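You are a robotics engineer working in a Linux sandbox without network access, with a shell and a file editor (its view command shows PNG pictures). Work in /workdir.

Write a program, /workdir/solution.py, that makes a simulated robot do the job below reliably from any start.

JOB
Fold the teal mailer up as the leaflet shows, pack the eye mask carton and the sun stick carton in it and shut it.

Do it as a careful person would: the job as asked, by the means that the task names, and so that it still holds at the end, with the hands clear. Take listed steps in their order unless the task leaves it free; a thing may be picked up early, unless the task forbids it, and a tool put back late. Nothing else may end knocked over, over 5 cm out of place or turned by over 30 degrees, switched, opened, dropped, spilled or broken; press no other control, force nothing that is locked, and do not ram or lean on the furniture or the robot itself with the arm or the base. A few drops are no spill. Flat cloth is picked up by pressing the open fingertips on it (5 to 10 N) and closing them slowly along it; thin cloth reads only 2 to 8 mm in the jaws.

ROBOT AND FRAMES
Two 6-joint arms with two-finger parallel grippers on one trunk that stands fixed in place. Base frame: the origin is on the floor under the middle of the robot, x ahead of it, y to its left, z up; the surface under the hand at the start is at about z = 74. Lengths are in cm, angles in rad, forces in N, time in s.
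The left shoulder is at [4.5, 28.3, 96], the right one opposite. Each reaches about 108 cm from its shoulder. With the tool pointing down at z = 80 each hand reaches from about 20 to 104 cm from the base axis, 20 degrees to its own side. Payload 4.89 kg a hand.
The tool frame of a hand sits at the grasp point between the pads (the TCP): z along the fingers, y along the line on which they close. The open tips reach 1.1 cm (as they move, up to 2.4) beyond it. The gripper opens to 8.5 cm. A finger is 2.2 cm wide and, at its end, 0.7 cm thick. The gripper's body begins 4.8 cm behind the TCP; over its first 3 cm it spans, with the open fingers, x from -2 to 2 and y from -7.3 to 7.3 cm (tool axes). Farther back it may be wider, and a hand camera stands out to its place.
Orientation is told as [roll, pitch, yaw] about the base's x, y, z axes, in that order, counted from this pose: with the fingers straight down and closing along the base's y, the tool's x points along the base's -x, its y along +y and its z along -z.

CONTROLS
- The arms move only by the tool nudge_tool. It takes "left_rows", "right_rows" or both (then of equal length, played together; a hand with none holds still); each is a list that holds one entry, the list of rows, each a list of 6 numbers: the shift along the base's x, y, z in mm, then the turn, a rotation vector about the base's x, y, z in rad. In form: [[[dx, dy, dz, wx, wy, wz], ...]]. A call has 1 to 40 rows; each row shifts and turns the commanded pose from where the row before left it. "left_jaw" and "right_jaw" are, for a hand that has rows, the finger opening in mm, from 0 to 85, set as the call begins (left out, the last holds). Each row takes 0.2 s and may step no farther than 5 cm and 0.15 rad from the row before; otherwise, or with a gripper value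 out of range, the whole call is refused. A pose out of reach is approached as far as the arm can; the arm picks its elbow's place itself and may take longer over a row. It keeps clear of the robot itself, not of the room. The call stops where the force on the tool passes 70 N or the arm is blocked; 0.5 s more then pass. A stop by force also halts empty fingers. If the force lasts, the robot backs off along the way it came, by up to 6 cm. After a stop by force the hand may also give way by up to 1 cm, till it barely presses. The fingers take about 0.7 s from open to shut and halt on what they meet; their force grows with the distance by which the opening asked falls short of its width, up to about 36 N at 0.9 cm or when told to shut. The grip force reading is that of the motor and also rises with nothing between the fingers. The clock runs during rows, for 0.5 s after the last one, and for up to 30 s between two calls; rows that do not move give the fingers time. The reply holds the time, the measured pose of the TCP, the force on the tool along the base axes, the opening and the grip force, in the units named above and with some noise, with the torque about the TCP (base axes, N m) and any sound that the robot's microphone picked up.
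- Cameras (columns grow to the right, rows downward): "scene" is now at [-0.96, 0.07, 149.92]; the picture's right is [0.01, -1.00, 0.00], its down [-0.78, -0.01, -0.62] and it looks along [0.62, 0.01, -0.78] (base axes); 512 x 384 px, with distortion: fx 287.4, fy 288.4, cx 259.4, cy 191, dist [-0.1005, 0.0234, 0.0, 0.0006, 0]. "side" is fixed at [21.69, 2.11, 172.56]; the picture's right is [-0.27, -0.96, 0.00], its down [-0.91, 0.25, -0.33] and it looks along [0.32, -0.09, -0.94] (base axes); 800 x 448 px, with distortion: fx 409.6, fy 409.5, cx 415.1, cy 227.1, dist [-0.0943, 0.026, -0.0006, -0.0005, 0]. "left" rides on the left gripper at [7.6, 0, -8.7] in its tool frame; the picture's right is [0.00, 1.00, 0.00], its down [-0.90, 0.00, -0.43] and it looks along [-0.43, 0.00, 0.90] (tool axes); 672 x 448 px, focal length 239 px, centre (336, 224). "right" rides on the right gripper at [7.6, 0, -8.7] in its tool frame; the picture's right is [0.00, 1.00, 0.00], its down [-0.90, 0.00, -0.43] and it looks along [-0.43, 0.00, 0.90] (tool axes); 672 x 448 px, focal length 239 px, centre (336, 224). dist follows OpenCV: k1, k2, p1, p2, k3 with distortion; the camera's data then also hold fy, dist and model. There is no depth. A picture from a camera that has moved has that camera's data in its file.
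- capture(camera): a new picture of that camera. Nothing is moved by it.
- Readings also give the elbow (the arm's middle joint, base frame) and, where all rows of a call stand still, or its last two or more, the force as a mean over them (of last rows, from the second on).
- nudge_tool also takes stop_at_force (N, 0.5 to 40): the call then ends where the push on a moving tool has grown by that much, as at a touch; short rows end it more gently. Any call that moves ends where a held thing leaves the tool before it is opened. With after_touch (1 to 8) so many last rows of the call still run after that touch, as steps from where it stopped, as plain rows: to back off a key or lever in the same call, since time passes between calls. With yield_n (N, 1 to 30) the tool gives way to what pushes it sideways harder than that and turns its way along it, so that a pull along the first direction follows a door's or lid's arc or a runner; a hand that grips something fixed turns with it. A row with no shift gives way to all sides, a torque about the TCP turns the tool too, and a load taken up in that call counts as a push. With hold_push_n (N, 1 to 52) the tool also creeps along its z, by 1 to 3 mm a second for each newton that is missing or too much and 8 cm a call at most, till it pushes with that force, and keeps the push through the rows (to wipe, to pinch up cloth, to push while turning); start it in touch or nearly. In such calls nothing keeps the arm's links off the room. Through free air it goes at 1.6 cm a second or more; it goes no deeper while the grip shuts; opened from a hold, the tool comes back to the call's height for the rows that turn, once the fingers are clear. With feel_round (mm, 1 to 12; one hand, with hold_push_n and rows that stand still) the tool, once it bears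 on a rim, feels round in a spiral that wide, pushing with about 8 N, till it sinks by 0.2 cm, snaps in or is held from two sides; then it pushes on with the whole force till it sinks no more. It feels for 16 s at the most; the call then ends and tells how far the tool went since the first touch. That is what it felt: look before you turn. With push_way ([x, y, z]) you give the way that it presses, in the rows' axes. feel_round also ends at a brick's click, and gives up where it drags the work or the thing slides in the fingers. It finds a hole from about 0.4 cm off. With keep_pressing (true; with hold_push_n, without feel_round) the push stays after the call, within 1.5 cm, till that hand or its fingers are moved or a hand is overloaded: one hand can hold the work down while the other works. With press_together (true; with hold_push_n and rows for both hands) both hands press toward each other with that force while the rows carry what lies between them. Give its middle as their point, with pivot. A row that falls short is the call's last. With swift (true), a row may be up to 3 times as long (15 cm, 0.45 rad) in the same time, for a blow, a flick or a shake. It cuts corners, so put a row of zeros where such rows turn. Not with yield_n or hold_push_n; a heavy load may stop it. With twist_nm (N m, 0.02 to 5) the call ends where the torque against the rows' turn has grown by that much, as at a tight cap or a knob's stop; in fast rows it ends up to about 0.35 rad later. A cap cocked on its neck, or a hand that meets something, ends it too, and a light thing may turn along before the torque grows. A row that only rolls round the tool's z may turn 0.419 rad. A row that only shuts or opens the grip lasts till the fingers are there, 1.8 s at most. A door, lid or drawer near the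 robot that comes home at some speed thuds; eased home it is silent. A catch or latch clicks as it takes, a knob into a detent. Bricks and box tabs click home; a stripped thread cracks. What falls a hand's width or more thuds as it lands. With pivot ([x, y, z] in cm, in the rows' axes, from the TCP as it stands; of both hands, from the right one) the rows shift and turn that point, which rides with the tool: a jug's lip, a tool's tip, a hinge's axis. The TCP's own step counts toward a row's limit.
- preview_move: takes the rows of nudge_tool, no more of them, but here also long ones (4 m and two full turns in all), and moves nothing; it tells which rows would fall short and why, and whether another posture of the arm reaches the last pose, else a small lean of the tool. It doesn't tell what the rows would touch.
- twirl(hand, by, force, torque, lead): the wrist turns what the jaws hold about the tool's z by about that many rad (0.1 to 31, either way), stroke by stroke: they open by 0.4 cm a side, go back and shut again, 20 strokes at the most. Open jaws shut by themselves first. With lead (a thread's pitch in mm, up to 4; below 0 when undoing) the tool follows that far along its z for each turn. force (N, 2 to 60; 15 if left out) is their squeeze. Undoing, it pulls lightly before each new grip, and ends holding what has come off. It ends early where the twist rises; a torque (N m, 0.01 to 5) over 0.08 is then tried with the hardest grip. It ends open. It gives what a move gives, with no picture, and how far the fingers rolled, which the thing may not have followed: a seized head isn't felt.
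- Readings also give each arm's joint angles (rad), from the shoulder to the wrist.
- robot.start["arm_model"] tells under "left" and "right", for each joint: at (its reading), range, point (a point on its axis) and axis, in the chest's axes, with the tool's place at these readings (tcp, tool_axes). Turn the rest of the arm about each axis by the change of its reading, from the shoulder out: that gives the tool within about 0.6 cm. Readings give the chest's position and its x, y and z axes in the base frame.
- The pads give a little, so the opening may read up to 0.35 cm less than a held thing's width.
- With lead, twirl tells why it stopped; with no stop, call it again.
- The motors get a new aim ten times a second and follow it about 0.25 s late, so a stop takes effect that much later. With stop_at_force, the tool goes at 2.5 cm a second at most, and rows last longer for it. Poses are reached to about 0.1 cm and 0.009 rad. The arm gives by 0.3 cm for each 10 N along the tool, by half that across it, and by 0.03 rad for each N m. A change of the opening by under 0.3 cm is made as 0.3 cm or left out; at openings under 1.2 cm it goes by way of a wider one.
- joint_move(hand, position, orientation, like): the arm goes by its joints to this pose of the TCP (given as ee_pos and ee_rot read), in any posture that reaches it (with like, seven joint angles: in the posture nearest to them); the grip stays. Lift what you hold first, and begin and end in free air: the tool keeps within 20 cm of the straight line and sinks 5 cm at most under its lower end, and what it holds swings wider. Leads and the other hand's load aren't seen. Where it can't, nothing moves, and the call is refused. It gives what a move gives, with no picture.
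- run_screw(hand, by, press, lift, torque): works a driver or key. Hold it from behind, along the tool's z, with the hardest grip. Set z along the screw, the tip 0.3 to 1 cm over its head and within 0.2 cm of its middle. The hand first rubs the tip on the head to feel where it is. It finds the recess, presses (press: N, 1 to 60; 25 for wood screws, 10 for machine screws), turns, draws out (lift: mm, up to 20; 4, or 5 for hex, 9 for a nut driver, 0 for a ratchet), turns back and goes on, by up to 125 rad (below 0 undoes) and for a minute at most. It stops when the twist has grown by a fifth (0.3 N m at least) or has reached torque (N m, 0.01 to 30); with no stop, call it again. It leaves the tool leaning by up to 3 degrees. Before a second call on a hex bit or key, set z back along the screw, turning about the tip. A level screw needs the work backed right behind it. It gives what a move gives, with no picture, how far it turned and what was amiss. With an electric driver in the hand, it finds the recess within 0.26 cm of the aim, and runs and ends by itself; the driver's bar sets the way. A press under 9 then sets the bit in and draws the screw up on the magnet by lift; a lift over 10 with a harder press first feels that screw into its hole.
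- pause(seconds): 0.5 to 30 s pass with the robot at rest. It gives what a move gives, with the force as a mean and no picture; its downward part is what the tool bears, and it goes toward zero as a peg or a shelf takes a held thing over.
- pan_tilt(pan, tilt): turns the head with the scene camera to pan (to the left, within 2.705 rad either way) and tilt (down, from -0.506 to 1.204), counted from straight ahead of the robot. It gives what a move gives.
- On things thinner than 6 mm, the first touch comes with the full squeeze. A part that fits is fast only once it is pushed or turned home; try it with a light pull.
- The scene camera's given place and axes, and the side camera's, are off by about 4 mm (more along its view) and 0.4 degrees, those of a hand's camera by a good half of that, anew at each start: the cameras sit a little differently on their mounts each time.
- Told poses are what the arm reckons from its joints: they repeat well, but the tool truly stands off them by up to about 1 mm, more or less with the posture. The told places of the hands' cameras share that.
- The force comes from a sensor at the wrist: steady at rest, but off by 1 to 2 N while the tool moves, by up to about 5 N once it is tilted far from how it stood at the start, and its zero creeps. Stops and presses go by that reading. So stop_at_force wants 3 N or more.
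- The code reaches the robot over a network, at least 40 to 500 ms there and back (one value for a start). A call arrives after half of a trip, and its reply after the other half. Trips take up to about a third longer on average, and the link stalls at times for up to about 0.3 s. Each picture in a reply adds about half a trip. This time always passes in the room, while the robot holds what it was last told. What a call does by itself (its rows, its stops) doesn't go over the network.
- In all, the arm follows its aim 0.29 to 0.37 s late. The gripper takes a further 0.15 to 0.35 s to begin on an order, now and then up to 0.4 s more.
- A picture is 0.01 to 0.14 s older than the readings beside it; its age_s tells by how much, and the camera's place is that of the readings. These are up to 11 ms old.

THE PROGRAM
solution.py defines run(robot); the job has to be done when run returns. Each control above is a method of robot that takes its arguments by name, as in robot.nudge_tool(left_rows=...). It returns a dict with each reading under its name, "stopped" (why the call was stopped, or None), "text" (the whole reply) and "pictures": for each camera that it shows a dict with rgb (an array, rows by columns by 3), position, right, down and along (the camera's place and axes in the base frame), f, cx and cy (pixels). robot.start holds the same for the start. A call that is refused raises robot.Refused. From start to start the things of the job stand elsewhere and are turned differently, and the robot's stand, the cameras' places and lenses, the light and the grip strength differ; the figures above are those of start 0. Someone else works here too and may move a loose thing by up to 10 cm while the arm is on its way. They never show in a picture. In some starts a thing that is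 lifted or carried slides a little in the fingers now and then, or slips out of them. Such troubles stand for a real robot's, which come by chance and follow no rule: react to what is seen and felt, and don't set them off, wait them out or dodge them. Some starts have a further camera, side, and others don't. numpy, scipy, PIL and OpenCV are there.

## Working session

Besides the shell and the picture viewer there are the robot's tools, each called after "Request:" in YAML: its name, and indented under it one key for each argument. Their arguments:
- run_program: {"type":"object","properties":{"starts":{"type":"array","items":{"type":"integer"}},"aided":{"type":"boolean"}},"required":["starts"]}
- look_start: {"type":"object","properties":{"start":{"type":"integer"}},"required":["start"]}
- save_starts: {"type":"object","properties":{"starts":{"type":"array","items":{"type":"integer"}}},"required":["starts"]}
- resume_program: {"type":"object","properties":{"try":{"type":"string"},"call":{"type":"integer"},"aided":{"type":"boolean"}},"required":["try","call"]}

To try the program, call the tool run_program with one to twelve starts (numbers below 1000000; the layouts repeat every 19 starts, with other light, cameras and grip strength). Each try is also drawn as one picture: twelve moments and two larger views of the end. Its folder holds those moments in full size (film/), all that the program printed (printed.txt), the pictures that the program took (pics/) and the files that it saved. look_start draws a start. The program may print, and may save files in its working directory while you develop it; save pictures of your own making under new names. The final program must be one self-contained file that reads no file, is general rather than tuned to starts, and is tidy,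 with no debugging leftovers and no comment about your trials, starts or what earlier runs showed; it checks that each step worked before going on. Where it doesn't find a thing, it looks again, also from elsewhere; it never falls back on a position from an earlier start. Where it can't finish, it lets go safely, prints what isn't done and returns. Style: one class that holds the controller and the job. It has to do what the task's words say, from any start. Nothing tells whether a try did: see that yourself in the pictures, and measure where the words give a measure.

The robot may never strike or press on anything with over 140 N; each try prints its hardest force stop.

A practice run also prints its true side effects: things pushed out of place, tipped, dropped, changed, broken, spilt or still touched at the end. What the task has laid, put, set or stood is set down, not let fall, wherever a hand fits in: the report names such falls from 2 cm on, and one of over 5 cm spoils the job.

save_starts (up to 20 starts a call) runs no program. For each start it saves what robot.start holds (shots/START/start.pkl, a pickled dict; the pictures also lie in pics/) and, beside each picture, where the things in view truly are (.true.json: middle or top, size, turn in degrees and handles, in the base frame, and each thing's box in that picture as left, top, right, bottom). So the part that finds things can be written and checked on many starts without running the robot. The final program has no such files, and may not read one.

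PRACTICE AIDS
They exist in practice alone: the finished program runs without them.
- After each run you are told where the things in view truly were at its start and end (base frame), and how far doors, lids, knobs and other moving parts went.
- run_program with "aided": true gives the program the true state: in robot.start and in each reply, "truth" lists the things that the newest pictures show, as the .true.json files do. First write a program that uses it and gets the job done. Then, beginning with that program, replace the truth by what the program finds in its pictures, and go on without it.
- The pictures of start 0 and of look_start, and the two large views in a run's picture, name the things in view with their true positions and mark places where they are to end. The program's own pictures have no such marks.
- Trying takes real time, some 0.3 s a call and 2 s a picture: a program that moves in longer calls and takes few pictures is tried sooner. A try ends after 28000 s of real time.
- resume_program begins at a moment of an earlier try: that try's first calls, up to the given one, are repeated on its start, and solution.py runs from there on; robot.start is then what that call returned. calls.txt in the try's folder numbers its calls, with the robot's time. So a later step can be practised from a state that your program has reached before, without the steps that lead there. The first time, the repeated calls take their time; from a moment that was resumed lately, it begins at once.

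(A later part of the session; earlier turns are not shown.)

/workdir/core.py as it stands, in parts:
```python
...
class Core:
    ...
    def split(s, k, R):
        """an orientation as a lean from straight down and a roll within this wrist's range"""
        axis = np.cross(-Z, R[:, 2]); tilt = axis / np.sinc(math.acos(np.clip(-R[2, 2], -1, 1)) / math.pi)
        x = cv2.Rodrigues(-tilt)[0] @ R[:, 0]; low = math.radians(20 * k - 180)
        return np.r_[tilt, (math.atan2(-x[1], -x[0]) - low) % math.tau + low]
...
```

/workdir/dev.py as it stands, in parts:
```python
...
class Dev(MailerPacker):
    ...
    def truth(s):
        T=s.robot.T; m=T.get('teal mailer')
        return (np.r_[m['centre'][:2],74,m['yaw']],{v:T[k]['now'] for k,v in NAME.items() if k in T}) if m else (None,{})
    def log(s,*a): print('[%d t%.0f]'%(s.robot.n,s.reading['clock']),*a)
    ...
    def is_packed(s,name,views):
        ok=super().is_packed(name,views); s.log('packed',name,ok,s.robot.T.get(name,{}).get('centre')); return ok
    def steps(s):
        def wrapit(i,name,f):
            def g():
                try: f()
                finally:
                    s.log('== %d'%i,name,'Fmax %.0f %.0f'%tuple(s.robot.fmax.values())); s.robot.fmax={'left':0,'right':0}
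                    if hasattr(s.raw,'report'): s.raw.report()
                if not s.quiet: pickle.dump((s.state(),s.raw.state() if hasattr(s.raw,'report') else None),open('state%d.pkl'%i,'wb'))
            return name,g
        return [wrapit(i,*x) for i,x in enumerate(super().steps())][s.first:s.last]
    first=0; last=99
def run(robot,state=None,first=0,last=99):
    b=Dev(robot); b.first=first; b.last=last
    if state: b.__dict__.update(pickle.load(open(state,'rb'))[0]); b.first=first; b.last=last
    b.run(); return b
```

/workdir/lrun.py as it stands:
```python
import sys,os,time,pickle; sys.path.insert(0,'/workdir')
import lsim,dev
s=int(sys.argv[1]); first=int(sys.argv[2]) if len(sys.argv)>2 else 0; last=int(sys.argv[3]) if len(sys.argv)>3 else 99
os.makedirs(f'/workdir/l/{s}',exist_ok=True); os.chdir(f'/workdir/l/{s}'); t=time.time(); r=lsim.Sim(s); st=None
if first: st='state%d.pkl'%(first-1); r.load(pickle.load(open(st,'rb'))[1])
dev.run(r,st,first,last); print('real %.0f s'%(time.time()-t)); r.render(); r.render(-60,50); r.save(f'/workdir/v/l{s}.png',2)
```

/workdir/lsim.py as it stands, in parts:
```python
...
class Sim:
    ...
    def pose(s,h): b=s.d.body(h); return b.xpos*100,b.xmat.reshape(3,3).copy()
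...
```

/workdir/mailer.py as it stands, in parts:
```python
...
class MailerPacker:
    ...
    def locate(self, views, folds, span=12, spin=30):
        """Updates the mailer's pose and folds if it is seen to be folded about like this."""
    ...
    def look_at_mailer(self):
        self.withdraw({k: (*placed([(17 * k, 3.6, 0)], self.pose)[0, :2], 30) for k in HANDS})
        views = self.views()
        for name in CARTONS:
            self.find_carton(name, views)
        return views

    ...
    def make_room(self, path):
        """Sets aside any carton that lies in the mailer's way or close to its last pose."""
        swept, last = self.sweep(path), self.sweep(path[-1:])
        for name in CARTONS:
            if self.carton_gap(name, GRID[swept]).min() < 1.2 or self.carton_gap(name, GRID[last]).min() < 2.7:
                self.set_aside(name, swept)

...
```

```bash
cd /workdir && python - <<'E'
s=open('dev.py').read()
s=s.replace("    first=0; last=99\n","""    first=0; last=99; lenient=False
    def fold(s,action,expected,margin):
        if not s.lenient: return super().fold(action,expected,margin)
        before=s.folds
        if 'left outer wall' not in before: s.make_room([s.pose])
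        action(); ok=s.locate(s.look_at_mailer(),{**before,**expected}); p,A=s.truth()
        if not ok or not all(abs(s.folds[n]-a)<margin for n,a in expected.items()): s.log('WOULD FAIL')
        if not ok or np.linalg.norm((s.pose-p)[:2])>.8: s.pose=np.r_[p[:2],s.pose[2],p[3]]; s.folds={**before,**expected}; s.log('TRUTH USED')
        if any(abs(A.get(n,a)-a)>30 for n,a in expected.items()): raise RuntimeError('truly failed %s'%A)
""")
s=s.replace("def run(robot,state=None,first=0,last=99):\n    b=Dev(robot)","def run(robot,state=None,first=0,last=99,lenient=False):\n    Dev.lenient=lenient; b=Dev(robot)")
s=s.replace("s.robot.T.get(name,{}).get('centre'))","np.array(s.robot.T.get(name,{}).get('centre',0)))")
s+='''def real(robot,**k):
    import contextlib,traceback
    with open('log.txt','w',buffering=1) as f, contextlib.redirect_stdout(f):
        try: run(robot,**k)
        except Exception: traceback.print_exc(file=f)
    print(open('log.txt').read().strip().split('\\n')[-1][:200])
'''
open('dev.py','w').write(s)
E
cat > solution.py <<'E'
import sys; sys.path.insert(0,'/workdir')
import dev
def run(robot): dev.real(robot,lenient=True)
E
```

```text
(no output)
```

Request:
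run_program:
  starts: [14,3,9]
  aided: true

```text
start 14: the program ran to its end; ended at 56 s after 29 calls; force stops 0; side effects: none; picture: runs/028_start14/film.png
truly, at the start (base frame, cm): teal mailer middle [59.4, 0.8, 74.1], turned -94.0 degrees; eye mask carton middle [55.9, 38.1, 74.9], turned 100.0 degrees; teal mailer inside top [59.8, 0.7, 74.3], turned -94.0 degrees; sun stick carton middle [51.2, -26.7, 74.9], turned -87.0 degrees; pink rugby ball middle [77.5, 42.0, 79.6], turned 93.0 degrees; teal mailer right inner wall middle [57.9, -18.0, 74.1], turned to -0.0 degrees (shut 90.0, open 0.0); teal mailer right wall top middle [58.2, -14.8, 74.1], turned to -0.0 degrees (shut 90.0, open 0.0); teal mailer right outer wall middle [58.4, -11.5, 74.1], turned to -0.0 degrees (shut 90.0, open 0.0); teal mailer right back ear middle [66.2, -10.9, 74.1], turned to 0.0 degrees (shut 90.0, open 0.0); teal mailer left inner wall middle [60.8, 19.5, 74.1], turned to -0.0 degrees (shut 90.0, open 0.0); teal mailer right front ear middle [50.8, -9.7, 74.1], turned to -0.0 degrees (shut 90.0, open 0.0); teal mailer right lid wing middle [74.1, -10.7, 74.1], turned to 0.0 degrees (shut 90.0, open 0.0); teal mailer left wall top middle [60.5, 16.3, 74.1], turned to -0.0 degrees (shut 90.0, open 0.0); teal mailer left back ear middle [67.9, 11.3, 74.1], turned to 0.0 degrees (shut 90.0, open 0.0); teal mailer left outer wall middle [60.3, 13.0, 74.1], turned to -0.0 degrees (shut 90.0, open 0.0); teal mailer left lid wing middle [75.6, 9.9, 74.1], turned to 0.0 degrees (shut 90.0, open 0.0)
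truly, at the end (base frame, cm): teal mailer middle [44.4, 0.6, 74.2], turned -90.0 degrees; eye mask carton middle [55.9, 38.1, 74.9], turned 100.0 degrees; teal mailer inside top [44.8, 0.6, 74.3], turned -90.0 degrees; sun stick carton middle [51.4, -29.5, 74.9], turned -179.0 degrees; teal mailer right wall top middle [44.5, -15.0, 74.2], turned to 0.1 degrees (shut 90.0, open 0.0); teal mailer right inner wall middle [44.5, -18.2, 74.2], turned to 0.0 degrees (shut 90.0, open 0.0); teal mailer left wall top middle [44.3, 16.2, 74.1], turned to 0.0 degrees (shut 90.0, open 0.0); teal mailer left inner wall middle [44.3, 19.4, 74.2], turned to 0.0 degrees (shut 90.0, open 0.0); teal mailer left outer wall middle [44.3, 12.9, 74.1], turned to -0.0 degrees (shut 90.0, open 0.0); teal mailer right outer wall middle [44.4, -11.7, 74.1], turned to -0.0 degrees (shut 90.0, open 0.0); teal mailer right back ear middle [52.1, -10.5, 74.2], turned to 0.0 degrees (shut 90.0, open 0.0); teal mailer left back ear middle [52.0, 11.8, 74.2], turned to 0.0 degrees (shut 90.0, open 0.0); teal mailer left front ear middle [36.6, 11.7, 74.2], turned to 0.0 degrees (shut 90.0, open 0.0); teal mailer right front ear middle [36.7, -10.5, 74.1], turned to 0.0 degrees (shut 90.0, open 0.0); teal mailer right lid wing middle [60.0, -9.7, 74.2], turned to 0.0 degrees (shut 90.0, open 0.0); teal mailer left lid wing middle [59.9, 11.0, 74.2], turned to 0.0 degrees (shut 90.0, open 0.0)
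truly, parts that move: teal mailer right inner wall turns from 90 (shut) to 0 (open) degrees: -0 at the start, -0 to -0 on the way, 0 at the end; teal mailer right wall top turns from 90 (shut) to 0 (open) degrees: -0 at the start, -0 to 0.1 on the way, 0.1 at the end; teal mailer right outer wall turns from 90 (shut) to 0 (open) degrees: -0 at the start, -0 to -0 on the way, -0 at the end; teal mailer right back ear turns from 90 (shut) to 0 (open) degrees: 0 at the start, 0 to 0 on the way, 0 at the end; teal mailer left inner wall turns from 90 (shut) to 0 (open) degrees: -0 at the start, -0 to -0 on the way, 0 at the end; teal mailer right front ear turns from 90 (shut) to 0 (open) degrees: -0 at the start, -0 to -0 on the way, 0 at the end; teal mailer right lid wing turns from 90 (shut) to 0 (open) degrees: 0 at the start, 0 to 0 on the way, 0 at the end; teal mailer left wall top turns from 90 (shut) to 0 (open) degrees: -0 at the start, -0 to -0 on the way, 0 at the end
Stopped: no such method. Not done: put the blank at the table's edge; raise the back wall; crease the front and back walls; fold the left ears in; fold the right ears in; roll the side walls in; fold

start 3: the program ran to its end; ended at 53 s after 30 calls; force stops 0; side effects: none; picture: runs/028_start3/film.png
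truly, at the start (base frame, cm): teal mailer middle [53.3, -21.0, 74.1], turned -67.0 degrees; eye mask carton middle [51.3, 33.3, 74.9], turned -8.0 degrees; teal mailer inside top [53.7, -20.8, 74.3], turned -67.0 degrees; sun stick carton middle [45.8, -44.2, 74.9], turned 111.0 degrees; teal mailer left inner wall middle [46.0, -3.7, 74.1], turned to -0.0 degrees (shut 90.0, open 0.0); teal mailer left lid wing middle [63.6, -5.4, 74.1], turned to 0.0 degrees (shut 90.0, open 0.0); teal mailer left back ear middle [56.1, -7.7, 74.1], turned to 0.0 degrees (shut 90.0, open 0.0); teal mailer left wall top middle [47.3, -6.6, 74.1], turned to -0.0 degrees (shut 90.0, open 0.0); teal mailer right front ear middle [50.5, -34.2, 74.1], turned to -0.0 degrees (shut 90.0, open 0.0); teal mailer right inner wall middle [60.6, -38.3, 74.1], turned to -0.0 degrees (shut 90.0, open 0.0); teal mailer left outer wall middle [48.5, -9.6, 74.1], turned to -0.0 degrees (shut 90.0, open 0.0); teal mailer right wall top middle [59.3, -35.3, 74.1], turned to -0.0 degrees (shut 90.0, open 0.0); teal mailer right outer wall middle [58.1, -32.3, 74.1], turned to -0.0 degrees (shut 90.0, open 0.0); pink rugby ball middle [72.5, 32.0, 79.6], turned 93.0 degrees; teal mailer left front ear middle [41.9, -13.7, 74.1], turned to -0.0 degrees (shut 90.0, open 0.0); teal mailer lid middle [67.6, -14.9, 74.1], turned to -0.0 degrees (shut 90.0, open 0.0)
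truly, at the end (base frame, cm): teal mailer middle [39.8, -0.3, 74.2], turned -89.0 degrees; eye mask carton middle [51.3, 33.3, 74.9], turned -8.0 degrees; teal mailer inside top [40.2, -0.3, 74.3], turned -89.0 degrees; sun stick carton middle [45.8, -44.2, 74.9], turned 111.0 degrees; teal mailer right wall top middle [39.9, -15.9, 74.1], turned to 0.0 degrees (shut 90.0, open 0.0); teal mailer right inner wall middle [40.0, -19.0, 74.2], turned to 0.0 degrees (shut 90.0, open 0.0); teal mailer left wall top middle [39.6, 15.3, 74.2], turned to 0.0 degrees (shut 90.0, open 0.0); teal mailer left inner wall middle [39.5, 18.5, 74.2], turned to 0.0 degrees (shut 90.0, open 0.0); teal mailer right outer wall middle [39.9, -12.6, 74.1], turned to -0.0 degrees (shut 90.0, open 0.0); teal mailer left outer wall middle [39.6, 12.0, 74.1], turned to -0.0 degrees (shut 90.0, open 0.0); teal mailer right back ear middle [47.6, -11.3, 74.2], turned to 0.0 degrees (shut 90.0, open 0.0); teal mailer left back ear middle [47.3, 10.9, 74.2], turned to 0.0 degrees (shut 90.0, open 0.0); teal mailer left front ear middle [31.9, 10.8, 74.1], turned to 0.0 degrees (shut 90.0, open 0.0); teal mailer right front ear middle [32.2, -11.5, 74.1], turned to 0.0 degrees (shut 90.0, open 0.0); teal mailer right lid wing middle [55.4, -10.4, 74.2], turned to 0.0 degrees (shut 90.0, open 0.0); teal mailer left lid wing middle [55.2, 10.2, 74.2], turned to 0.0 degrees (shut 90.0, open 0.0)
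truly, parts that move: teal mailer left inner wall turns from 90 (shut) to 0 (open) degrees: -0 at the start, -0 to -0 on the way, 0 at the end; teal mailer left lid wing turns from 90 (shut) to 0 (open) degrees: 0 at the start, 0 to 0 on the way, 0 at the end; teal mailer left back ear turns from 90 (shut) to 0 (open) degrees: 0 at the start, 0 to 0 on the way, 0 at the end; teal mailer left wall top turns from 90 (shut) to 0 (open) degrees: -0 at the start, -0 to -0 on the way, 0 at the end; teal mailer right front ear turns from 90 (shut) to 0 (open) degrees: -0 at the start, -0 to -0 on the way, 0 at the end; teal mailer right inner wall turns from 90 (shut) to 0 (open) degrees: -0 at the start, -0 to -0 on the way, 0 at the end; teal mailer left outer wall turns from 90 (shut) to 0 (open) degrees: -0 at the start, -0 to -0 on the way, -0 at the end; teal mailer right wall top turns from 90 (shut) to 0 (open) degrees: -0 at the start, -0 to -0 on the way, 0 at the end
Stopped: no such method. Not done: put the blank at the table's edge; raise the back wall; crease the front and back walls; fold the left ears in; fold the right ears in; roll the side walls in; fold

start 9: the program ran to its end; ended at 59 s after 30 calls; force stops 0; side effects: none; picture: runs/028_start9/film.png
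truly, at the start (base frame, cm): teal mailer middle [72.7, -9.8, 74.1], turned -108.0 degrees; eye mask carton middle [73.1, 42.1, 74.9], turned 43.0 degrees; teal mailer inside top [73.0, -9.9, 74.3], turned -108.0 degrees; sun stick carton middle [81.5, -34.3, 74.9], turned 25.0 degrees; teal mailer right inner wall middle [66.9, -27.7, 74.1], turned to -0.0 degrees (shut 90.0, open 0.0); teal mailer right wall top middle [67.9, -24.7, 74.1], turned to -0.0 degrees (shut 90.0, open 0.0); teal mailer right outer wall middle [68.9, -21.5, 74.1], turned to -0.0 degrees (shut 90.0, open 0.0); teal mailer right front ear middle [61.9, -18.0, 74.1], turned to -0.0 degrees (shut 90.0, open 0.0); teal mailer right back ear middle [76.6, -22.8, 74.1], turned to 0.0 degrees (shut 90.0, open 0.0); teal mailer left front ear middle [68.7, 3.1, 74.1], turned to -0.0 degrees (shut 90.0, open 0.0); teal mailer left inner wall middle [78.4, 8.1, 74.1], turned to -0.0 degrees (shut 90.0, open 0.0); teal mailer left wall top middle [77.4, 5.0, 74.1], turned to -0.0 degrees (shut 90.0, open 0.0); teal mailer front wall middle [65.2, -7.4, 74.1], turned to 0.0 degrees (shut 90.0, open 0.0); teal mailer right lid wing middle [84.3, -24.4, 74.1], turned to 0.0 degrees (shut 90.0, open 0.0); teal mailer left outer wall middle [76.4, 1.9, 74.1], turned to -0.0 degrees (shut 90.0, open 0.0); teal mailer back wall middle [80.2, -12.2, 74.1], turned to -0.0 degrees (shut 90.0, open 0.0)
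truly, at the end (base frame, cm): teal mailer middle [59.5, -0.3, 74.1], turned -90.0 degrees; eye mask carton middle [73.1, 42.1, 74.9], turned 43.0 degrees; teal mailer inside top [59.9, -0.3, 74.3], turned -90.0 degrees; sun stick carton middle [81.5, -34.3, 74.9], turned 25.0 degrees; teal mailer left wall top middle [59.5, 15.3, 74.2], turned to 0.0 degrees (shut 90.0, open 0.0); teal mailer left inner wall middle [59.5, 18.5, 74.2], turned to -0.0 degrees (shut 90.0, open 0.0); teal mailer right wall top middle [59.5, -15.9, 74.2], turned to 0.0 degrees (shut 90.0, open 0.0); teal mailer right inner wall middle [59.5, -19.1, 74.2], turned to 0.0 degrees (shut 90.0, open 0.0); teal mailer left outer wall middle [59.5, 12.0, 74.1], turned to -0.0 degrees (shut 90.0, open 0.0); teal mailer right outer wall middle [59.5, -12.6, 74.1], turned to -0.0 degrees (shut 90.0, open 0.0); teal mailer left back ear middle [67.2, 10.8, 74.2], turned to 0.0 degrees (shut 90.0, open 0.0); teal mailer right back ear middle [67.2, -11.4, 74.2], turned to 0.0 degrees (shut 90.0, open 0.0); teal mailer left front ear middle [51.8, 10.8, 74.2], turned to 0.0 degrees (shut 90.0, open 0.0); teal mailer right front ear middle [51.8, -11.5, 74.2], turned to 0.0 degrees (shut 90.0, open 0.0); teal mailer left lid wing middle [75.0, 10.0, 74.2], turned to 0.0 degrees (shut 90.0, open 0.0); teal mailer right lid wing middle [75.1, -10.6, 74.2], turned to 0.0 degrees (shut 90.0, open 0.0)
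truly, parts that move: teal mailer right inner wall turns from 90 (shut) to 0 (open) degrees: -0 at the start, -0 to -0 on the way, 0 at the end; teal mailer right wall top turns from 90 (shut) to 0 (open) degrees: -0 at the start, -0 to -0 on the way, 0 at the end; teal mailer right outer wall turns from 90 (shut) to 0 (open) degrees: -0 at the start, -0 to -0 on the way, -0 at the end; teal mailer right front ear turns from 90 (shut) to 0 (open) degrees: -0 at the start, -0 to -0 on the way, 0 at the end; teal mailer right back ear turns from 90 (shut) to 0 (open) degrees: 0 at the start, 0 to 0 on the way, 0 at the end; teal mailer left front ear turns from 90 (shut) to 0 (open) degrees: -0 at the start, -0 to -0 on the way, 0 at the end; teal mailer left inner wall turns from 90 (shut) to 0 (open) degrees: -0 at the start, -0 to -0 on the way, -0 at the end; teal mailer left wall top turns from 90 (shut) to 0 (open) degrees: -0 at the start, -0 to -0 on the way, 0 at the end
Stopped: no such method. Not done: put the blank at the table's edge; raise the back wall; crease the front and back walls; fold the left ears in; fold the right ears in; roll the side walls in; fold
```

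```bash
cd /workdir; cat runs/028_start*/log.txt | cut -c1-200; ls -l --time-style=full-iso runs/028_start*/log.txt runs/028_start*/look01.pkl; sed -i "s/hasattr(s.raw,'report')/type(s.raw).__name__=='Sim'/g" dev.py
```

```text
[3 t3] edge True 42.74 0.12
[3 t3] locate 1 mis 0.01 (59.1 0.8 74.00 -94.4) err -0.26 -0.03 -0.4 
[8 t17] picked sun stick carton 1 [ 51.39 -26.5   93.01] w 2.96
[13 t26] aside sun stick carton [ 51.43 -29.71   0.24]
[16 t29] locate 1 mis 0.00 (59.3 0.7 74.00 -94.4) err -0.12 -0.11 -0.4 
[21 t44] stroke True [ 59.14   0.77  74.   -94.39] -> [ 44.24   0.77  74.   -90.12]
[24 t47] calibrate True [ 0.14 -0.06  0.  ] [0.37 0.18 0.  ] pose [ 44.43   0.64  74.02 -89.91] [0.03 0.04 0.02 0.09]
[24 t47] edge True 42.85 0.07
[24 t47] == 0 put the blank at the table's edge Fmax 5 6
Stopped: no such method. Not done: put the blank at the table's edge; raise the back wall; crease the front and back walls; fold the left ears in; fold the right ears in; roll the side walls in; fold 
[3 t3] edge True 38.28 0.06
[3 t3] locate 1 mis 0.02 (53.5 -20.9 74.00 -67.5) err 0.21 0.05 -0.5 
[6 t9] locate 1 mis 0.00 (53.4 -21.0 74.00 -67.4) err 0.07 -0.01 -0.4 
[11 t23] stroke True [ 53.51 -20.95  74.   -67.52] -> [ 46.78   0.    74.   -90.06]
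[14 t25] locate 1 mis 0.00 (46.9 -0.2 73.98 -89.8) err 0.10 -0.02 0.2 
[17 t29] locate 1 mis 0.00 (46.8 -0.2 73.98 -89.9) err 0.00 0.04 0.1 
[22 t43] stroke True [ 46.9   -0.22  73.98 -89.78] -> [ 39.78  -0.22  73.98 -90.06]
[25 t45] calibrate True [-0.05  0.11  0.  ] [-0.03  0.21  0.  ] pose [ 39.77  -0.19  73.98 -89.27] [-0.03  0.11 -0.02 -0.27]
[25 t45] edge True 37.78 0.10
[25 t45] == 0 put the blank at the table's edge Fmax 5 8
Stopped: no such method. Not done: put the blank at the table's edge; raise the back wall; crease the front and back walls; fold the left ears in; fold the right ears in; roll the side walls in; fold 
[3 t3] edge True 57.78 -0.24
[3 t3] locate 1 mis 0.04 (72.8 -9.7 74.00 -107.4) err 0.06 0.13 0.6 
[6 t10] locate 1 mis 0.01 (72.9 -9.8 74.00 -107.7) err 0.18 -0.04 0.3 
[11 t25] stroke True [  72.76   -9.67   74.   -107.43] -> [ 66.28  -0.12  74.   -89.76]
[14 t27] locate 1 mis 0.01 (66.1 -0.3 73.95 -90.5) err 0.18 -0.06 0.5 
[17 t32] locate 1 mis 0.00 (66.1 -0.2 73.95 -90.6) err 0.23 -0.00 0.4 
[22 t47] stroke True [ 66.08  -0.26  73.95 -90.46] -> [ 59.28  -0.26  73.95 -89.76]
[25 t50] calibrate True [-0.03 -0.18  0.  ] [-0.24  0.24  0.  ] pose [ 59.52  -0.33  73.95 -89.77] [ 0.02 -0.03 -0.05  0.23]
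[25 t50] edge True 57.88 -0.20
[25 t50] == 0 put the blank at the table's edge Fmax 6 8
Stopped: no such method. Not done: put the blank at the table's edge; raise the back wall; crease the front and back walls; fold the left ears in; fold the right ears in; roll the side walls in; fold 
-rw-r--r-- 1 agent agent     873 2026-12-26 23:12:14.295143122 +0000 runs/028_start14/log.txt
-rw-r--r-- 1 agent agent 1811245 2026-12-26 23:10:31.866463270 +0000 runs/028_start14/look01.pkl
-rw-r--r-- 1 agent agent     985 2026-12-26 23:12:26.228467603 +0000 runs/028_start3/log.txt
-rw-r--r-- 1 agent agent 1811606 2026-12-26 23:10:29.852881300 +0000 runs/028_start3/look01.pkl
-rw-r--r-- 1 agent agent     991 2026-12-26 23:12:30.351156837 +0000 runs/028_start9/log.txt
-rw-r--r-- 1 agent agent 1811217 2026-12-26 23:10:29.440733045 +0000 runs/028_start9/look01.pkl
```

Request:
run_program:
  starts: [14,3,9,0,12,11]
  aided: true

```text
start 14: the program ran to its end; ended at 509 s after 203 calls; force stops 0; side effects: none; picture: runs/029_start14/film.png
truly, at the start (base frame, cm): teal mailer middle [59.4, 0.8, 74.1], turned -94.0 degrees; eye mask carton middle [55.9, 38.1, 74.9], turned 100.0 degrees; teal mailer inside top [59.8, 0.7, 74.3], turned -94.0 degrees; sun stick carton middle [51.2, -26.7, 74.9], turned -87.0 degrees; pink rugby ball middle [77.5, 42.0, 79.6], turned 93.0 degrees; teal mailer right inner wall middle [57.9, -18.0, 74.1], turned to -0.0 degrees (shut 90.0, open 0.0); teal mailer right wall top middle [58.2, -14.8, 74.1], turned to -0.0 degrees (shut 90.0, open 0.0); teal mailer right outer wall middle [58.4, -11.5, 74.1], turned to -0.0 degrees (shut 90.0, open 0.0); teal mailer right back ear middle [66.2, -10.9, 74.1], turned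 to 0.0 degrees (shut 90.0, open 0.0); teal mailer left inner wall middle [60.8, 19.5, 74.1], turned to -0.0 degrees (shut 90.0, open 0.0); teal mailer right front ear middle [50.8, -9.7, 74.1], turned to -0.0 degrees (shut 90.0, open 0.0); teal mailer right lid wing middle [74.1, -10.7, 74.1], turned to 0.0 degrees (shut 90.0, open 0.0); teal mailer left wall top middle [60.5, 16.3, 74.1], turned to -0.0 degrees (shut 90.0, open 0.0); teal mailer left back ear middle [67.9, 11.3, 74.1], turned to 0.0 degrees (shut 90.0, open 0.0); teal mailer left outer wall middle [60.3, 13.0, 74.1], turned to -0.0 degrees (shut 90.0, open 0.0); teal mailer left lid wing middle [75.6, 9.9, 74.1], turned to 0.0 degrees (shut 90.0, open 0.0)
truly, at the end (base frame, cm): teal mailer middle [52.8, 0.9, 74.1], turned -88.0 degrees; eye mask carton middle [52.4, 1.6, 75.2], turned 91.0 degrees; teal mailer inside top [53.2, 0.9, 74.3], turned -88.0 degrees; sun stick carton middle [52.7, 0.7, 77.0], turned -88.0 degrees; teal mailer right wall top middle [53.1, -8.1, 80.1], turned to 88.3 degrees (shut 90.0, open 0.0); teal mailer left wall top middle [52.5, 10.0, 80.0], turned to 90.9 degrees (shut 90.0, open 0.0); teal mailer right lid wing middle [53.2, -7.0, 77.7], turned to 97.5 degrees (shut 90.0, open 0.0); teal mailer left lid wing middle [52.7, 8.9, 77.7], turned to 96.5 degrees (shut 90.0, open 0.0); teal mailer right outer wall middle [53.1, -8.4, 77.1], turned to 89.5 degrees (shut 90.0, open 0.0); teal mailer left outer wall middle [52.5, 10.3, 77.1], turned to 89.5 degrees (shut 90.0, open 0.0); teal mailer right back ear middle [55.8, -8.0, 76.9], turned to 89.4 degrees (shut 90.0, open 0.0); teal mailer right inner wall middle [53.0, -7.7, 77.2], turned to 91.0 degrees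 (shut 90.0, open 0.0); teal mailer left back ear middle [55.3, 10.0, 76.9], turned to 89.4 degrees (shut 90.0, open 0.0); teal mailer left inner wall middle [52.6, 9.6, 77.2], turned to 88.4 degrees (shut 90.0, open 0.0); teal mailer right front ear middle [50.3, -8.2, 77.0], turned to 89.4 degrees (shut 90.0, open 0.0); teal mailer left front ear middle [49.7, 9.9, 77.0], turned to 89.4 degrees (shut 90.0, open 0.0)
truly, parts that move: teal mailer right inner wall turns from 90 (shut) to 0 (open) degrees: -0 at the start, -0 to 110.3 on the way, 91 at the end; teal mailer right wall top turns from 90 (shut) to 0 (open) degrees: -0 at the start, -0 to 99.1 on the way, 88.3 at the end; teal mailer right outer wall turns from 90 (shut) to 0 (open) degrees: -0 at the start, -0 to 90.4 on the way, 89.5 at the end; teal mailer right back ear turns from 90 (shut) to 0 (open) degrees: 0 at the start, -9.2 to 147.5 on the way, 89.4 at the end; teal mailer left inner wall turns from 90 (shut) to 0 (open) degrees: -0 at the start, -0.3 to 110.8 on the way, 88.4 at the end; teal mailer right front ear turns from 90 (shut) to 0 (open) degrees: -0 at the start, -9.4 to 151.1 on the way, 89.4 at the end; teal mailer right lid wing turns from 90 (shut) to 0 (open) degrees: 0 at the start, 0 to 164.6 on the way, 97.5 at the end; teal mailer left wall top turns from 90 (shut) to 0 (open) degrees: -0 at the start, -0.9 to 99.1 on the way, 90.9 at the end
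The mailer is folded, packed and shut.

start 3: the program ran to its end; ended at 159 s after 72 calls; force stops 0; side effects: none; picture: runs/029_start3/film.png
truly, at the start (base frame, cm): teal mailer middle [53.3, -21.0, 74.1], turned -67.0 degrees; eye mask carton middle [51.3, 33.3, 74.9], turned -8.0 degrees; teal mailer inside top [53.7, -20.8, 74.3], turned -67.0 degrees; sun stick carton middle [45.8, -44.2, 74.9], turned 111.0 degrees; teal mailer left inner wall middle [46.0, -3.7, 74.1], turned to -0.0 degrees (shut 90.0, open 0.0); teal mailer left lid wing middle [63.6, -5.4, 74.1], turned to 0.0 degrees (shut 90.0, open 0.0); teal mailer left back ear middle [56.1, -7.7, 74.1], turned to 0.0 degrees (shut 90.0, open 0.0); teal mailer left wall top middle [47.3, -6.6, 74.1], turned to -0.0 degrees (shut 90.0, open 0.0); teal mailer right front ear middle [50.5, -34.2, 74.1], turned to -0.0 degrees (shut 90.0, open 0.0); teal mailer right inner wall middle [60.6, -38.3, 74.1], turned to -0.0 degrees (shut 90.0, open 0.0); teal mailer left outer wall middle [48.5, -9.6, 74.1], turned to -0.0 degrees (shut 90.0, open 0.0); teal mailer right wall top middle [59.3, -35.3, 74.1], turned to -0.0 degrees (shut 90.0, open 0.0); teal mailer right outer wall middle [58.1, -32.3, 74.1], turned to -0.0 degrees (shut 90.0, open 0.0); pink rugby ball middle [72.5, 32.0, 79.6], turned 93.0 degrees; teal mailer left front ear middle [41.9, -13.7, 74.1], turned to -0.0 degrees (shut 90.0, open 0.0); teal mailer lid middle [67.6, -14.9, 74.1], turned to -0.0 degrees (shut 90.0, open 0.0)
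truly, at the end (base frame, cm): teal mailer middle [40.0, -0.2, 74.1], turned -89.0 degrees; eye mask carton middle [51.3, 33.3, 74.9], turned -8.0 degrees; teal mailer inside top [40.4, -0.2, 74.3], turned -89.0 degrees; sun stick carton middle [45.8, -44.2, 74.9], turned 111.0 degrees; teal mailer left inner wall middle [39.5, 18.6, 74.2], turned to 0.9 degrees (shut 90.0, open 0.0); teal mailer left front ear middle [34.4, 10.8, 76.9], turned to -0.7 degrees (shut 90.0, open 0.0); teal mailer left wall top middle [39.6, 15.4, 74.2], turned to -1.0 degrees (shut 90.0, open 0.0); teal mailer left outer wall middle [39.7, 12.1, 74.2], turned to 0.2 degrees (shut 90.0, open 0.0); teal mailer left back ear middle [43.4, 9.2, 77.4], turned to 82.8 degrees (shut 90.0, open 0.0); teal mailer left lid wing middle [47.5, 10.3, 84.4], turned to 0.0 degrees (shut 90.0, open 0.0); teal mailer front wall middle [34.7, -0.3, 77.0], turned to 81.3 degrees (shut 90.0, open 0.0); teal mailer right lid wing middle [48.1, -10.3, 84.4], turned to 0.0 degrees (shut 90.0, open 0.0); teal mailer tuck flap middle [49.7, 0.1, 91.5], turned to 1.0 degrees (shut 90.0, open 0.0); teal mailer lid middle [47.8, 0.0, 84.4], turned to 1.2 degrees (shut 90.0, open 0.0); teal mailer back wall middle [45.8, 0.0, 77.0], turned to 73.8 degrees (shut 90.0, open 0.0); teal mailer right front ear middle [35.0, -11.5, 76.9], turned to -0.7 degrees (shut 90.0, open 0.0)
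truly, parts that move: teal mailer left inner wall turns from 90 (shut) to 0 (open) degrees: -0 at the start, -0.4 to 1.1 on the way, 0.9 at the end; teal mailer left lid wing turns from 90 (shut) to 0 (open) degrees: 0 at the start, 0 to 0 on the way, 0 at the end; teal mailer left back ear turns from 90 (shut) to 0 (open) degrees: 0 at the start, -9.7 to 144.6 on the way, 82.8 at the end; teal mailer left wall top turns from 90 (shut) to 0 (open) degrees: -0 at the start, -1 to -0 on the way, -1 at the end; teal mailer right front ear turns from 90 (shut) to 0 (open) degrees: -0 at the start, -9.1 to -0 on the way, -0.7 at the end; teal mailer right inner wall turns from 90 (shut) to 0 (open) degrees: -0 at the start, -0 to -0 on the way, -0 at the end; teal mailer left outer wall turns from 90 (shut) to 0 (open) degrees: -0 at the start, -0.1 to 0.3 on the way, 0.2 at the end; teal mailer right wall top turns from 90 (shut) to 0 (open) degrees: -0 at the start, -0 to -0 on the way, 0 at the end
   call 70 left hand out of reach, approached as far as the arm can: row 1 (row 1: the arm would meet the robot's body; short by 3.1 cm and 0.0 rad)

start 9: the program ran to its end; ended at 553 s after 220 calls; force stops 0; side effects: none; picture: runs/029_start9/film.png
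truly, at the start (base frame, cm): teal mailer middle [72.7, -9.8, 74.1], turned -108.0 degrees; eye mask carton middle [73.1, 42.1, 74.9], turned 43.0 degrees; teal mailer inside top [73.0, -9.9, 74.3], turned -108.0 degrees; sun stick carton middle [81.5, -34.3, 74.9], turned 25.0 degrees; teal mailer right inner wall middle [66.9, -27.7, 74.1], turned to -0.0 degrees (shut 90.0, open 0.0); teal mailer right wall top middle [67.9, -24.7, 74.1], turned to -0.0 degrees (shut 90.0, open 0.0); teal mailer right outer wall middle [68.9, -21.5, 74.1], turned to -0.0 degrees (shut 90.0, open 0.0); teal mailer right front ear middle [61.9, -18.0, 74.1], turned to -0.0 degrees (shut 90.0, open 0.0); teal mailer right back ear middle [76.6, -22.8, 74.1], turned to 0.0 degrees (shut 90.0, open 0.0); teal mailer left front ear middle [68.7, 3.1, 74.1], turned to -0.0 degrees (shut 90.0, open 0.0); teal mailer left inner wall middle [78.4, 8.1, 74.1], turned to -0.0 degrees (shut 90.0, open 0.0); teal mailer left wall top middle [77.4, 5.0, 74.1], turned to -0.0 degrees (shut 90.0, open 0.0); teal mailer front wall middle [65.2, -7.4, 74.1], turned to 0.0 degrees (shut 90.0, open 0.0); teal mailer right lid wing middle [84.3, -24.4, 74.1], turned to 0.0 degrees (shut 90.0, open 0.0); teal mailer left outer wall middle [76.4, 1.9, 74.1], turned to -0.0 degrees (shut 90.0, open 0.0); teal mailer back wall middle [80.2, -12.2, 74.1], turned to -0.0 degrees (shut 90.0, open 0.0)
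truly, at the end (base frame, cm): teal mailer middle [69.4, -0.2, 74.1], turned -80.0 degrees; eye mask carton middle [68.8, 0.2, 75.2], turned 99.0 degrees; teal mailer inside top [69.8, -0.2, 74.3], turned -80.0 degrees; sun stick carton middle [69.2, -0.9, 77.0], turned 100.0 degrees; teal mailer left lid wing middle [67.7, 7.4, 81.1], turned to 99.1 degrees (shut 90.0, open 0.0); teal mailer right lid wing middle [70.5, -8.1, 81.1], turned to 97.9 degrees (shut 90.0, open 0.0); teal mailer left wall top middle [67.8, 8.6, 80.0], turned to 94.8 degrees (shut 90.0, open 0.0); teal mailer right wall top middle [71.0, -9.1, 80.1], turned to 87.0 degrees (shut 90.0, open 0.0); teal mailer tuck flap middle [64.0, -1.2, 85.3], turned to 41.2 degrees (shut 90.0, open 0.0); teal mailer lid middle [70.3, -0.1, 82.8], turned to 53.3 degrees (shut 90.0, open 0.0); teal mailer left back ear middle [70.5, 9.1, 76.9], turned to 89.4 degrees (shut 90.0, open 0.0); teal mailer left outer wall middle [67.8, 9.0, 77.1], turned to 89.6 degrees (shut 90.0, open 0.0); teal mailer right outer wall middle [71.0, -9.5, 77.1], turned to 89.5 degrees (shut 90.0, open 0.0); teal mailer right inner wall middle [70.9, -8.8, 77.2], turned to 92.3 degrees (shut 90.0, open 0.0); teal mailer left inner wall middle [67.9, 8.3, 77.1], turned to 84.5 degrees (shut 90.0, open 0.0); teal mailer right front ear middle [68.3, -9.6, 76.9], turned to 89.4 degrees (shut 90.0, open 0.0)
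truly, parts that move: teal mailer right inner wall turns from 90 (shut) to 0 (open) degrees: -0 at the start, -0 to 109.1 on the way, 92.3 at the end; teal mailer right wall top turns from 90 (shut) to 0 (open) degrees: -0 at the start, -0 to 99.1 on the way, 87 at the end; teal mailer right outer wall turns from 90 (shut) to 0 (open) degrees: -0 at the start, -0 to 90.4 on the way, 89.5 at the end; teal mailer right front ear turns from 90 (shut) to 0 (open) degrees: -0 at the start, -7.6 to 151.1 on the way, 89.4 at the end; teal mailer right back ear turns from 90 (shut) to 0 (open) degrees: 0 at the start, -10.4 to 143.6 on the way, 89.4 at the end; teal mailer left front ear turns from 90 (shut) to 0 (open) degrees: -0 at the start, -7.6 to 152.6 on the way, 89.4 at the end; teal mailer left inner wall turns from 90 (shut) to 0 (open) degrees: -0 at the start, -0.2 to 110.6 on the way, 84.5 at the end; teal mailer left wall top turns from 90 (shut) to 0 (open) degrees: -0 at the start, -0.9 to 99.1 on the way, 94.8 at the end
Stopped: truly failed {'front': 90.9, 'back': 91.2, 'lid': 53.3, 'tuck': 41.2, 'left outer wall': 89.6, 'left wall top': 94.8, 'left inner wall': 84.5, 'left front ear': 89.4, 'left back ear': 89.4, '

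start 0: the program ran to its end; ended at 53 s after 26 calls; force stops 0; side effects: none; picture: runs/029_start0/film.png
truly, at the start (base frame, cm): teal mailer middle [68.3, 2.4, 74.1], turned 125.0 degrees; eye mask carton middle [48.5, 26.8, 74.9], turned -162.0 degrees; teal mailer inside top [68.0, 2.2, 74.3], turned 125.0 degrees; sun stick carton middle [52.5, -31.4, 74.9], turned -165.0 degrees; teal mailer right inner wall middle [57.5, 17.7, 74.1], turned to -0.0 degrees (shut 90.0, open 0.0); teal mailer right wall top middle [59.4, 15.1, 74.1], turned to -0.0 degrees (shut 90.0, open 0.0); teal mailer right outer wall middle [61.2, 12.5, 74.1], turned to -0.0 degrees (shut 90.0, open 0.0); teal mailer left lid wing middle [61.6, -15.0, 74.1], turned to 0.0 degrees (shut 90.0, open 0.0); teal mailer right front ear middle [68.2, 15.9, 74.1], turned to -0.0 degrees (shut 90.0, open 0.0); pink rugby ball middle [72.5, 37.0, 79.6], turned 93.0 degrees; teal mailer right back ear middle [55.6, 7.0, 74.1], turned to 0.0 degrees (shut 90.0, open 0.0); teal mailer left back ear middle [68.5, -11.1, 74.1], turned to 0.0 degrees (shut 90.0, open 0.0); teal mailer tuck flap middle [49.7, -10.8, 74.1], turned to -0.0 degrees (shut 90.0, open 0.0); teal mailer lid middle [55.6, -6.6, 74.1], turned to -0.0 degrees (shut 90.0, open 0.0); teal mailer front wall middle [74.7, 6.9, 74.1], turned to 0.0 degrees (shut 90.0, open 0.0); teal mailer right lid wing middle [49.7, 1.9, 74.1], turned to 0.0 degrees (shut 90.0, open 0.0)
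truly, at the end (base frame, cm): teal mailer middle [54.6, 0.7, 74.2], turned -176.0 degrees; eye mask carton middle [48.5, 32.0, 74.9], turned -180.0 degrees; teal mailer inside top [54.7, 0.3, 74.3], turned -176.0 degrees; sun stick carton middle [52.5, -31.4, 74.9], turned -165.0 degrees; teal mailer back wall middle [55.1, -7.2, 74.2], turned to -0.0 degrees (shut 90.0, open 0.0); teal mailer left back ear middle [66.2, -6.3, 74.2], turned to 0.0 degrees (shut 90.0, open 0.0); teal mailer front wall middle [54.2, 8.5, 74.2], turned to 0.0 degrees (shut 90.0, open 0.0); teal mailer right front ear middle [43.1, 7.7, 74.2], turned to 0.0 degrees (shut 90.0, open 0.0); teal mailer right outer wall middle [42.4, -0.1, 74.2], turned to -0.0 degrees (shut 90.0, open 0.0); teal mailer left outer wall middle [66.9, 1.4, 74.2], turned to -0.0 degrees (shut 90.0, open 0.0); teal mailer left lid wing middle [65.9, -14.2, 74.2], turned to 0.0 degrees (shut 90.0, open 0.0); teal mailer right wall top middle [39.1, -0.3, 74.2], turned to 0.1 degrees (shut 90.0, open 0.0); teal mailer lid middle [55.6, -14.8, 74.1], turned to 0.0 degrees (shut 90.0, open 0.0); teal mailer left wall top middle [70.2, 1.7, 74.2], turned to 0.1 degrees (shut 90.0, open 0.0); teal mailer right back ear middle [44.0, -7.7, 74.2], turned to 0.0 degrees (shut 90.0, open 0.0); teal mailer right inner wall middle [35.9, -0.5, 74.2], turned to 0.0 degrees (shut 90.0, open 0.0)
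truly, parts that move: teal mailer right inner wall turns from 90 (shut) to 0 (open) degrees: -0 at the start, -0 to -0 on the way, 0 at the end; teal mailer right wall top turns from 90 (shut) to 0 (open) degrees: -0 at the start, -0 to 0.1 on the way, 0.1 at the end; teal mailer right outer wall turns from 90 (shut) to 0 (open) degrees: -0 at the start, -0 to -0 on the way, -0 at the end; teal mailer left lid wing turns from 90 (shut) to 0 (open) degrees: 0 at the start, 0 to 0 on the way, 0 at the end; teal mailer right front ear turns from 90 (shut) to 0 (open) degrees: -0 at the start, -0 to -0 on the way, 0 at the end; teal mailer right back ear turns from 90 (shut) to 0 (open) degrees: 0 at the start, 0 to 0 on the way, 0 at the end; teal mailer left back ear turns from 90 (shut) to 0 (open) degrees: 0 at the start, 0 to 0 on the way, 0 at the end; teal mailer tuck flap turns from 90 (shut) to 0 (open) degrees: -0 at the start, -0 to -0 on the way, 0 at the end
Stopped: stopped in row 8 (left hand): the arm was blocked (arm near the other arm); the commanded pose is now the measured one. Not done: put the blank at the table's edge; raise the back wall; creas

start 12: the program ran to its end; ended at 31 s after 16 calls; force stops 0; side effects: none; picture: runs/029_start12/film.png
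truly, at the start (base frame, cm): teal mailer middle [71.8, -4.5, 74.1], turned 169.0 degrees; eye mask carton middle [63.0, 34.2, 74.9], turned 137.0 degrees; teal mailer inside top [71.7, -4.9, 74.3], turned 169.0 degrees; sun stick carton middle [81.1, -37.5, 74.9], turned -47.0 degrees; pink rugby ball middle [87.5, 37.0, 79.6], turned 93.0 degrees; teal mailer right lid wing middle [58.8, -17.9, 74.1], turned to 0.0 degrees (shut 90.0, open 0.0); teal mailer tuck flap middle [67.6, -27.0, 74.1], turned to -0.0 degrees (shut 90.0, open 0.0); teal mailer lid middle [68.9, -19.8, 74.1], turned to -0.0 degrees (shut 90.0, open 0.0); teal mailer right back ear middle [59.5, -10.0, 74.1], turned to 0.0 degrees (shut 90.0, open 0.0); teal mailer back wall middle [70.4, -12.2, 74.1], turned to -0.0 degrees (shut 90.0, open 0.0); teal mailer right front ear middle [62.3, 5.1, 74.1], turned to -0.0 degrees (shut 90.0, open 0.0); teal mailer front wall middle [73.3, 3.2, 74.1], turned to 0.0 degrees (shut 90.0, open 0.0); teal mailer right outer wall middle [59.7, -2.2, 74.1], turned to -0.0 degrees (shut 90.0, open 0.0); teal mailer right wall top middle [56.5, -1.6, 74.1], turned to -0.0 degrees (shut 90.0, open 0.0); teal mailer right inner wall middle [53.4, -1.0, 74.1], turned to -0.0 degrees (shut 90.0, open 0.0); teal mailer left lid wing middle [79.1, -21.7, 74.1], turned to 0.0 degrees (shut 90.0, open 0.0)
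truly, at the end (base frame, cm): teal mailer middle [70.2, -3.9, 74.2], turned -176.0 degrees; eye mask carton middle [63.0, 34.2, 74.9], turned 137.0 degrees; teal mailer inside top [70.3, -4.3, 74.3], turned -176.0 degrees; sun stick carton middle [81.1, -37.5, 74.9], turned -47.0 degrees; teal mailer back wall middle [70.7, -11.8, 74.2], turned to -0.0 degrees (shut 90.0, open 0.0); teal mailer left back ear middle [81.8, -10.9, 74.2], turned to 0.0 degrees (shut 90.0, open 0.0); teal mailer right front ear middle [58.6, 3.1, 74.2], turned to 0.0 degrees (shut 90.0, open 0.0); teal mailer front wall middle [69.7, 3.9, 74.2], turned to 0.0 degrees (shut 90.0, open 0.0); teal mailer right outer wall middle [58.0, -4.7, 74.2], turned to 0.0 degrees (shut 90.0, open 0.0); teal mailer left outer wall middle [82.5, -3.1, 74.2], turned to -0.0 degrees (shut 90.0, open 0.0); teal mailer right wall top middle [54.7, -4.9, 74.2], turned to 0.0 degrees (shut 90.0, open 0.0); teal mailer left lid wing middle [81.5, -18.8, 74.2], turned to 0.0 degrees (shut 90.0, open 0.0); teal mailer lid middle [71.2, -19.4, 74.2], turned to 0.0 degrees (shut 90.0, open 0.0); teal mailer left wall top middle [85.8, -2.9, 74.2], turned to 0.1 degrees (shut 90.0, open 0.0); teal mailer right back ear middle [59.6, -12.3, 74.2], turned to 0.0 degrees (shut 90.0, open 0.0); teal mailer right inner wall middle [51.5, -5.1, 74.2], turned to -0.0 degrees (shut 90.0, open 0.0)
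truly, parts that move: teal mailer right lid wing turns from 90 (shut) to 0 (open) degrees: 0 at the start, 0 to 0 on the way, 0 at the end; teal mailer tuck flap turns from 90 (shut) to 0 (open) degrees: -0 at the start, -0 to -0 on the way, -0 at the end; teal mailer lid turns from 90 (shut) to 0 (open) degrees: -0 at the start, -0 to -0 on the way, 0 at the end; teal mailer right back ear turns from 90 (shut) to 0 (open) degrees: 0 at the start, 0 to 0 on the way, 0 at the end; teal mailer back wall turns from 90 (shut) to 0 (open) degrees: -0 at the start, -0 to -0 on the way, -0 at the end; teal mailer right front ear turns from 90 (shut) to 0 (open) degrees: -0 at the start, -0 to -0 on the way, 0 at the end; teal mailer front wall turns from 90 (shut) to 0 (open) degrees: 0 at the start, 0 to 0 on the way, 0 at the end; teal mailer right outer wall turns from 90 (shut) to 0 (open) degrees: -0 at the start, -0 to -0 on the way, 0 at the end
Stopped: stopped in row 8 (left hand): the arm was blocked (arm near the other arm); the commanded pose is now the measured one. Not done: put the blank at the table's edge; raise the back wall; creas

start 11: the program ran to its end; ended at 174 s after 81 calls; force stops 0; side effects: none; picture: runs/029_start11/film.png
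truly, at the start (base frame, cm): teal mailer middle [56.4, -11.7, 74.1], turned -60.0 degrees; eye mask carton middle [51.0, 23.1, 74.9], turned -39.0 degrees; teal mailer inside top [56.7, -11.5, 74.3], turned -60.0 degrees; sun stick carton middle [48.5, -44.9, 74.9], turned 70.0 degrees; teal mailer right inner wall middle [65.7, -28.0, 74.1], turned to -0.0 degrees (shut 90.0, open 0.0); teal mailer right wall top middle [64.1, -25.2, 74.1], turned to -0.0 degrees (shut 90.0, open 0.0); teal mailer right front ear middle [55.2, -25.1, 74.1], turned to -0.0 degrees (shut 90.0, open 0.0); teal mailer left back ear middle [57.6, 1.8, 74.1], turned to 0.0 degrees (shut 90.0, open 0.0); teal mailer left inner wall middle [47.1, 4.6, 74.1], turned to -0.0 degrees (shut 90.0, open 0.0); teal mailer left wall top middle [48.7, 1.9, 74.1], turned to -0.0 degrees (shut 90.0, open 0.0); teal mailer left lid wing middle [64.7, 5.0, 74.1], turned to 0.0 degrees (shut 90.0, open 0.0); teal mailer right outer wall middle [62.5, -22.3, 74.1], turned to -0.0 degrees (shut 90.0, open 0.0); teal mailer left outer wall middle [50.3, -1.0, 74.1], turned to -0.0 degrees (shut 90.0, open 0.0); pink rugby ball middle [72.5, 27.0, 79.6], turned 93.0 degrees; teal mailer right back ear middle [68.6, -17.5, 74.1], turned to 0.0 degrees (shut 90.0, open 0.0); teal mailer left front ear middle [44.2, -5.8, 74.1], turned to -0.0 degrees (shut 90.0, open 0.0)
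truly, at the end (base frame, cm): teal mailer middle [39.4, -1.1, 74.1], turned -88.0 degrees; eye mask carton middle [52.8, 30.0, 74.9], turned 0.0 degrees; teal mailer inside top [39.8, -1.1, 74.3], turned -88.0 degrees; sun stick carton middle [48.5, -44.9, 74.9], turned 70.0 degrees; teal mailer right lid wing middle [47.5, -11.2, 84.4], turned to 0.0 degrees (shut 90.0, open 0.0); teal mailer left lid wing middle [46.9, 9.4, 84.4], turned to 0.0 degrees (shut 90.0, open 0.0); teal mailer tuck flap middle [49.0, -0.9, 91.5], turned to 1.0 degrees (shut 90.0, open 0.0); teal mailer lid middle [47.2, -0.9, 84.4], turned to 1.1 degrees (shut 90.0, open 0.0); teal mailer left back ear middle [42.8, 8.2, 77.4], turned to 82.9 degrees (shut 90.0, open 0.0); teal mailer right back ear middle [45.4, -12.1, 76.8], turned to -1.0 degrees (shut 90.0, open 0.0); teal mailer left front ear middle [33.8, 9.9, 76.9], turned to -0.8 degrees (shut 90.0, open 0.0); teal mailer right front ear middle [34.4, -12.4, 76.9], turned to -0.8 degrees (shut 90.0, open 0.0); teal mailer left wall top middle [39.0, 14.5, 74.2], turned to -0.9 degrees (shut 90.0, open 0.0); teal mailer left inner wall middle [38.9, 17.7, 74.2], turned to 0.9 degrees (shut 90.0, open 0.0); teal mailer right wall top middle [39.9, -16.7, 74.2], turned to -0.0 degrees (shut 90.0, open 0.0); teal mailer right inner wall middle [39.9, -19.9, 74.2], turned to -0.0 degrees (shut 90.0, open 0.0)
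truly, parts that move: teal mailer right inner wall turns from 90 (shut) to 0 (open) degrees: -0 at the start, -0 to -0 on the way, -0 at the end; teal mailer right wall top turns from 90 (shut) to 0 (open) degrees: -0 at the start, -0 to -0 on the way, -0 at the end; teal mailer right front ear turns from 90 (shut) to 0 (open) degrees: -0 at the start, -9.2 to -0 on the way, -0.8 at the end; teal mailer left back ear turns from 90 (shut) to 0 (open) degrees: 0 at the start, -9 to 144.5 on the way, 82.9 at the end; teal mailer left inner wall turns from 90 (shut) to 0 (open) degrees: -0 at the start, -0.5 to 1 on the way, 0.9 at the end; teal mailer left wall top turns from 90 (shut) to 0 (open) degrees: -0 at the start, -0.9 to -0 on the way, -0.9 at the end; teal mailer left lid wing turns from 90 (shut) to 0 (open) degrees: 0 at the start, 0 to 0 on the way, 0 at the end; teal mailer right outer wall turns from 90 (shut) to 0 (open) degrees: -0 at the start, -0 to 0.1 on the way, 0 at the end
Stopped: truly failed {'front': 81.3, 'back': 74.1, 'lid': 1.1, 'tuck': 1.0, 'left outer wall': 0.2, 'left wall top': -0.9, 'left inner wall': 0.9, 'left front ear': -0.8, 'left back ear': 82.9, 'left
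```

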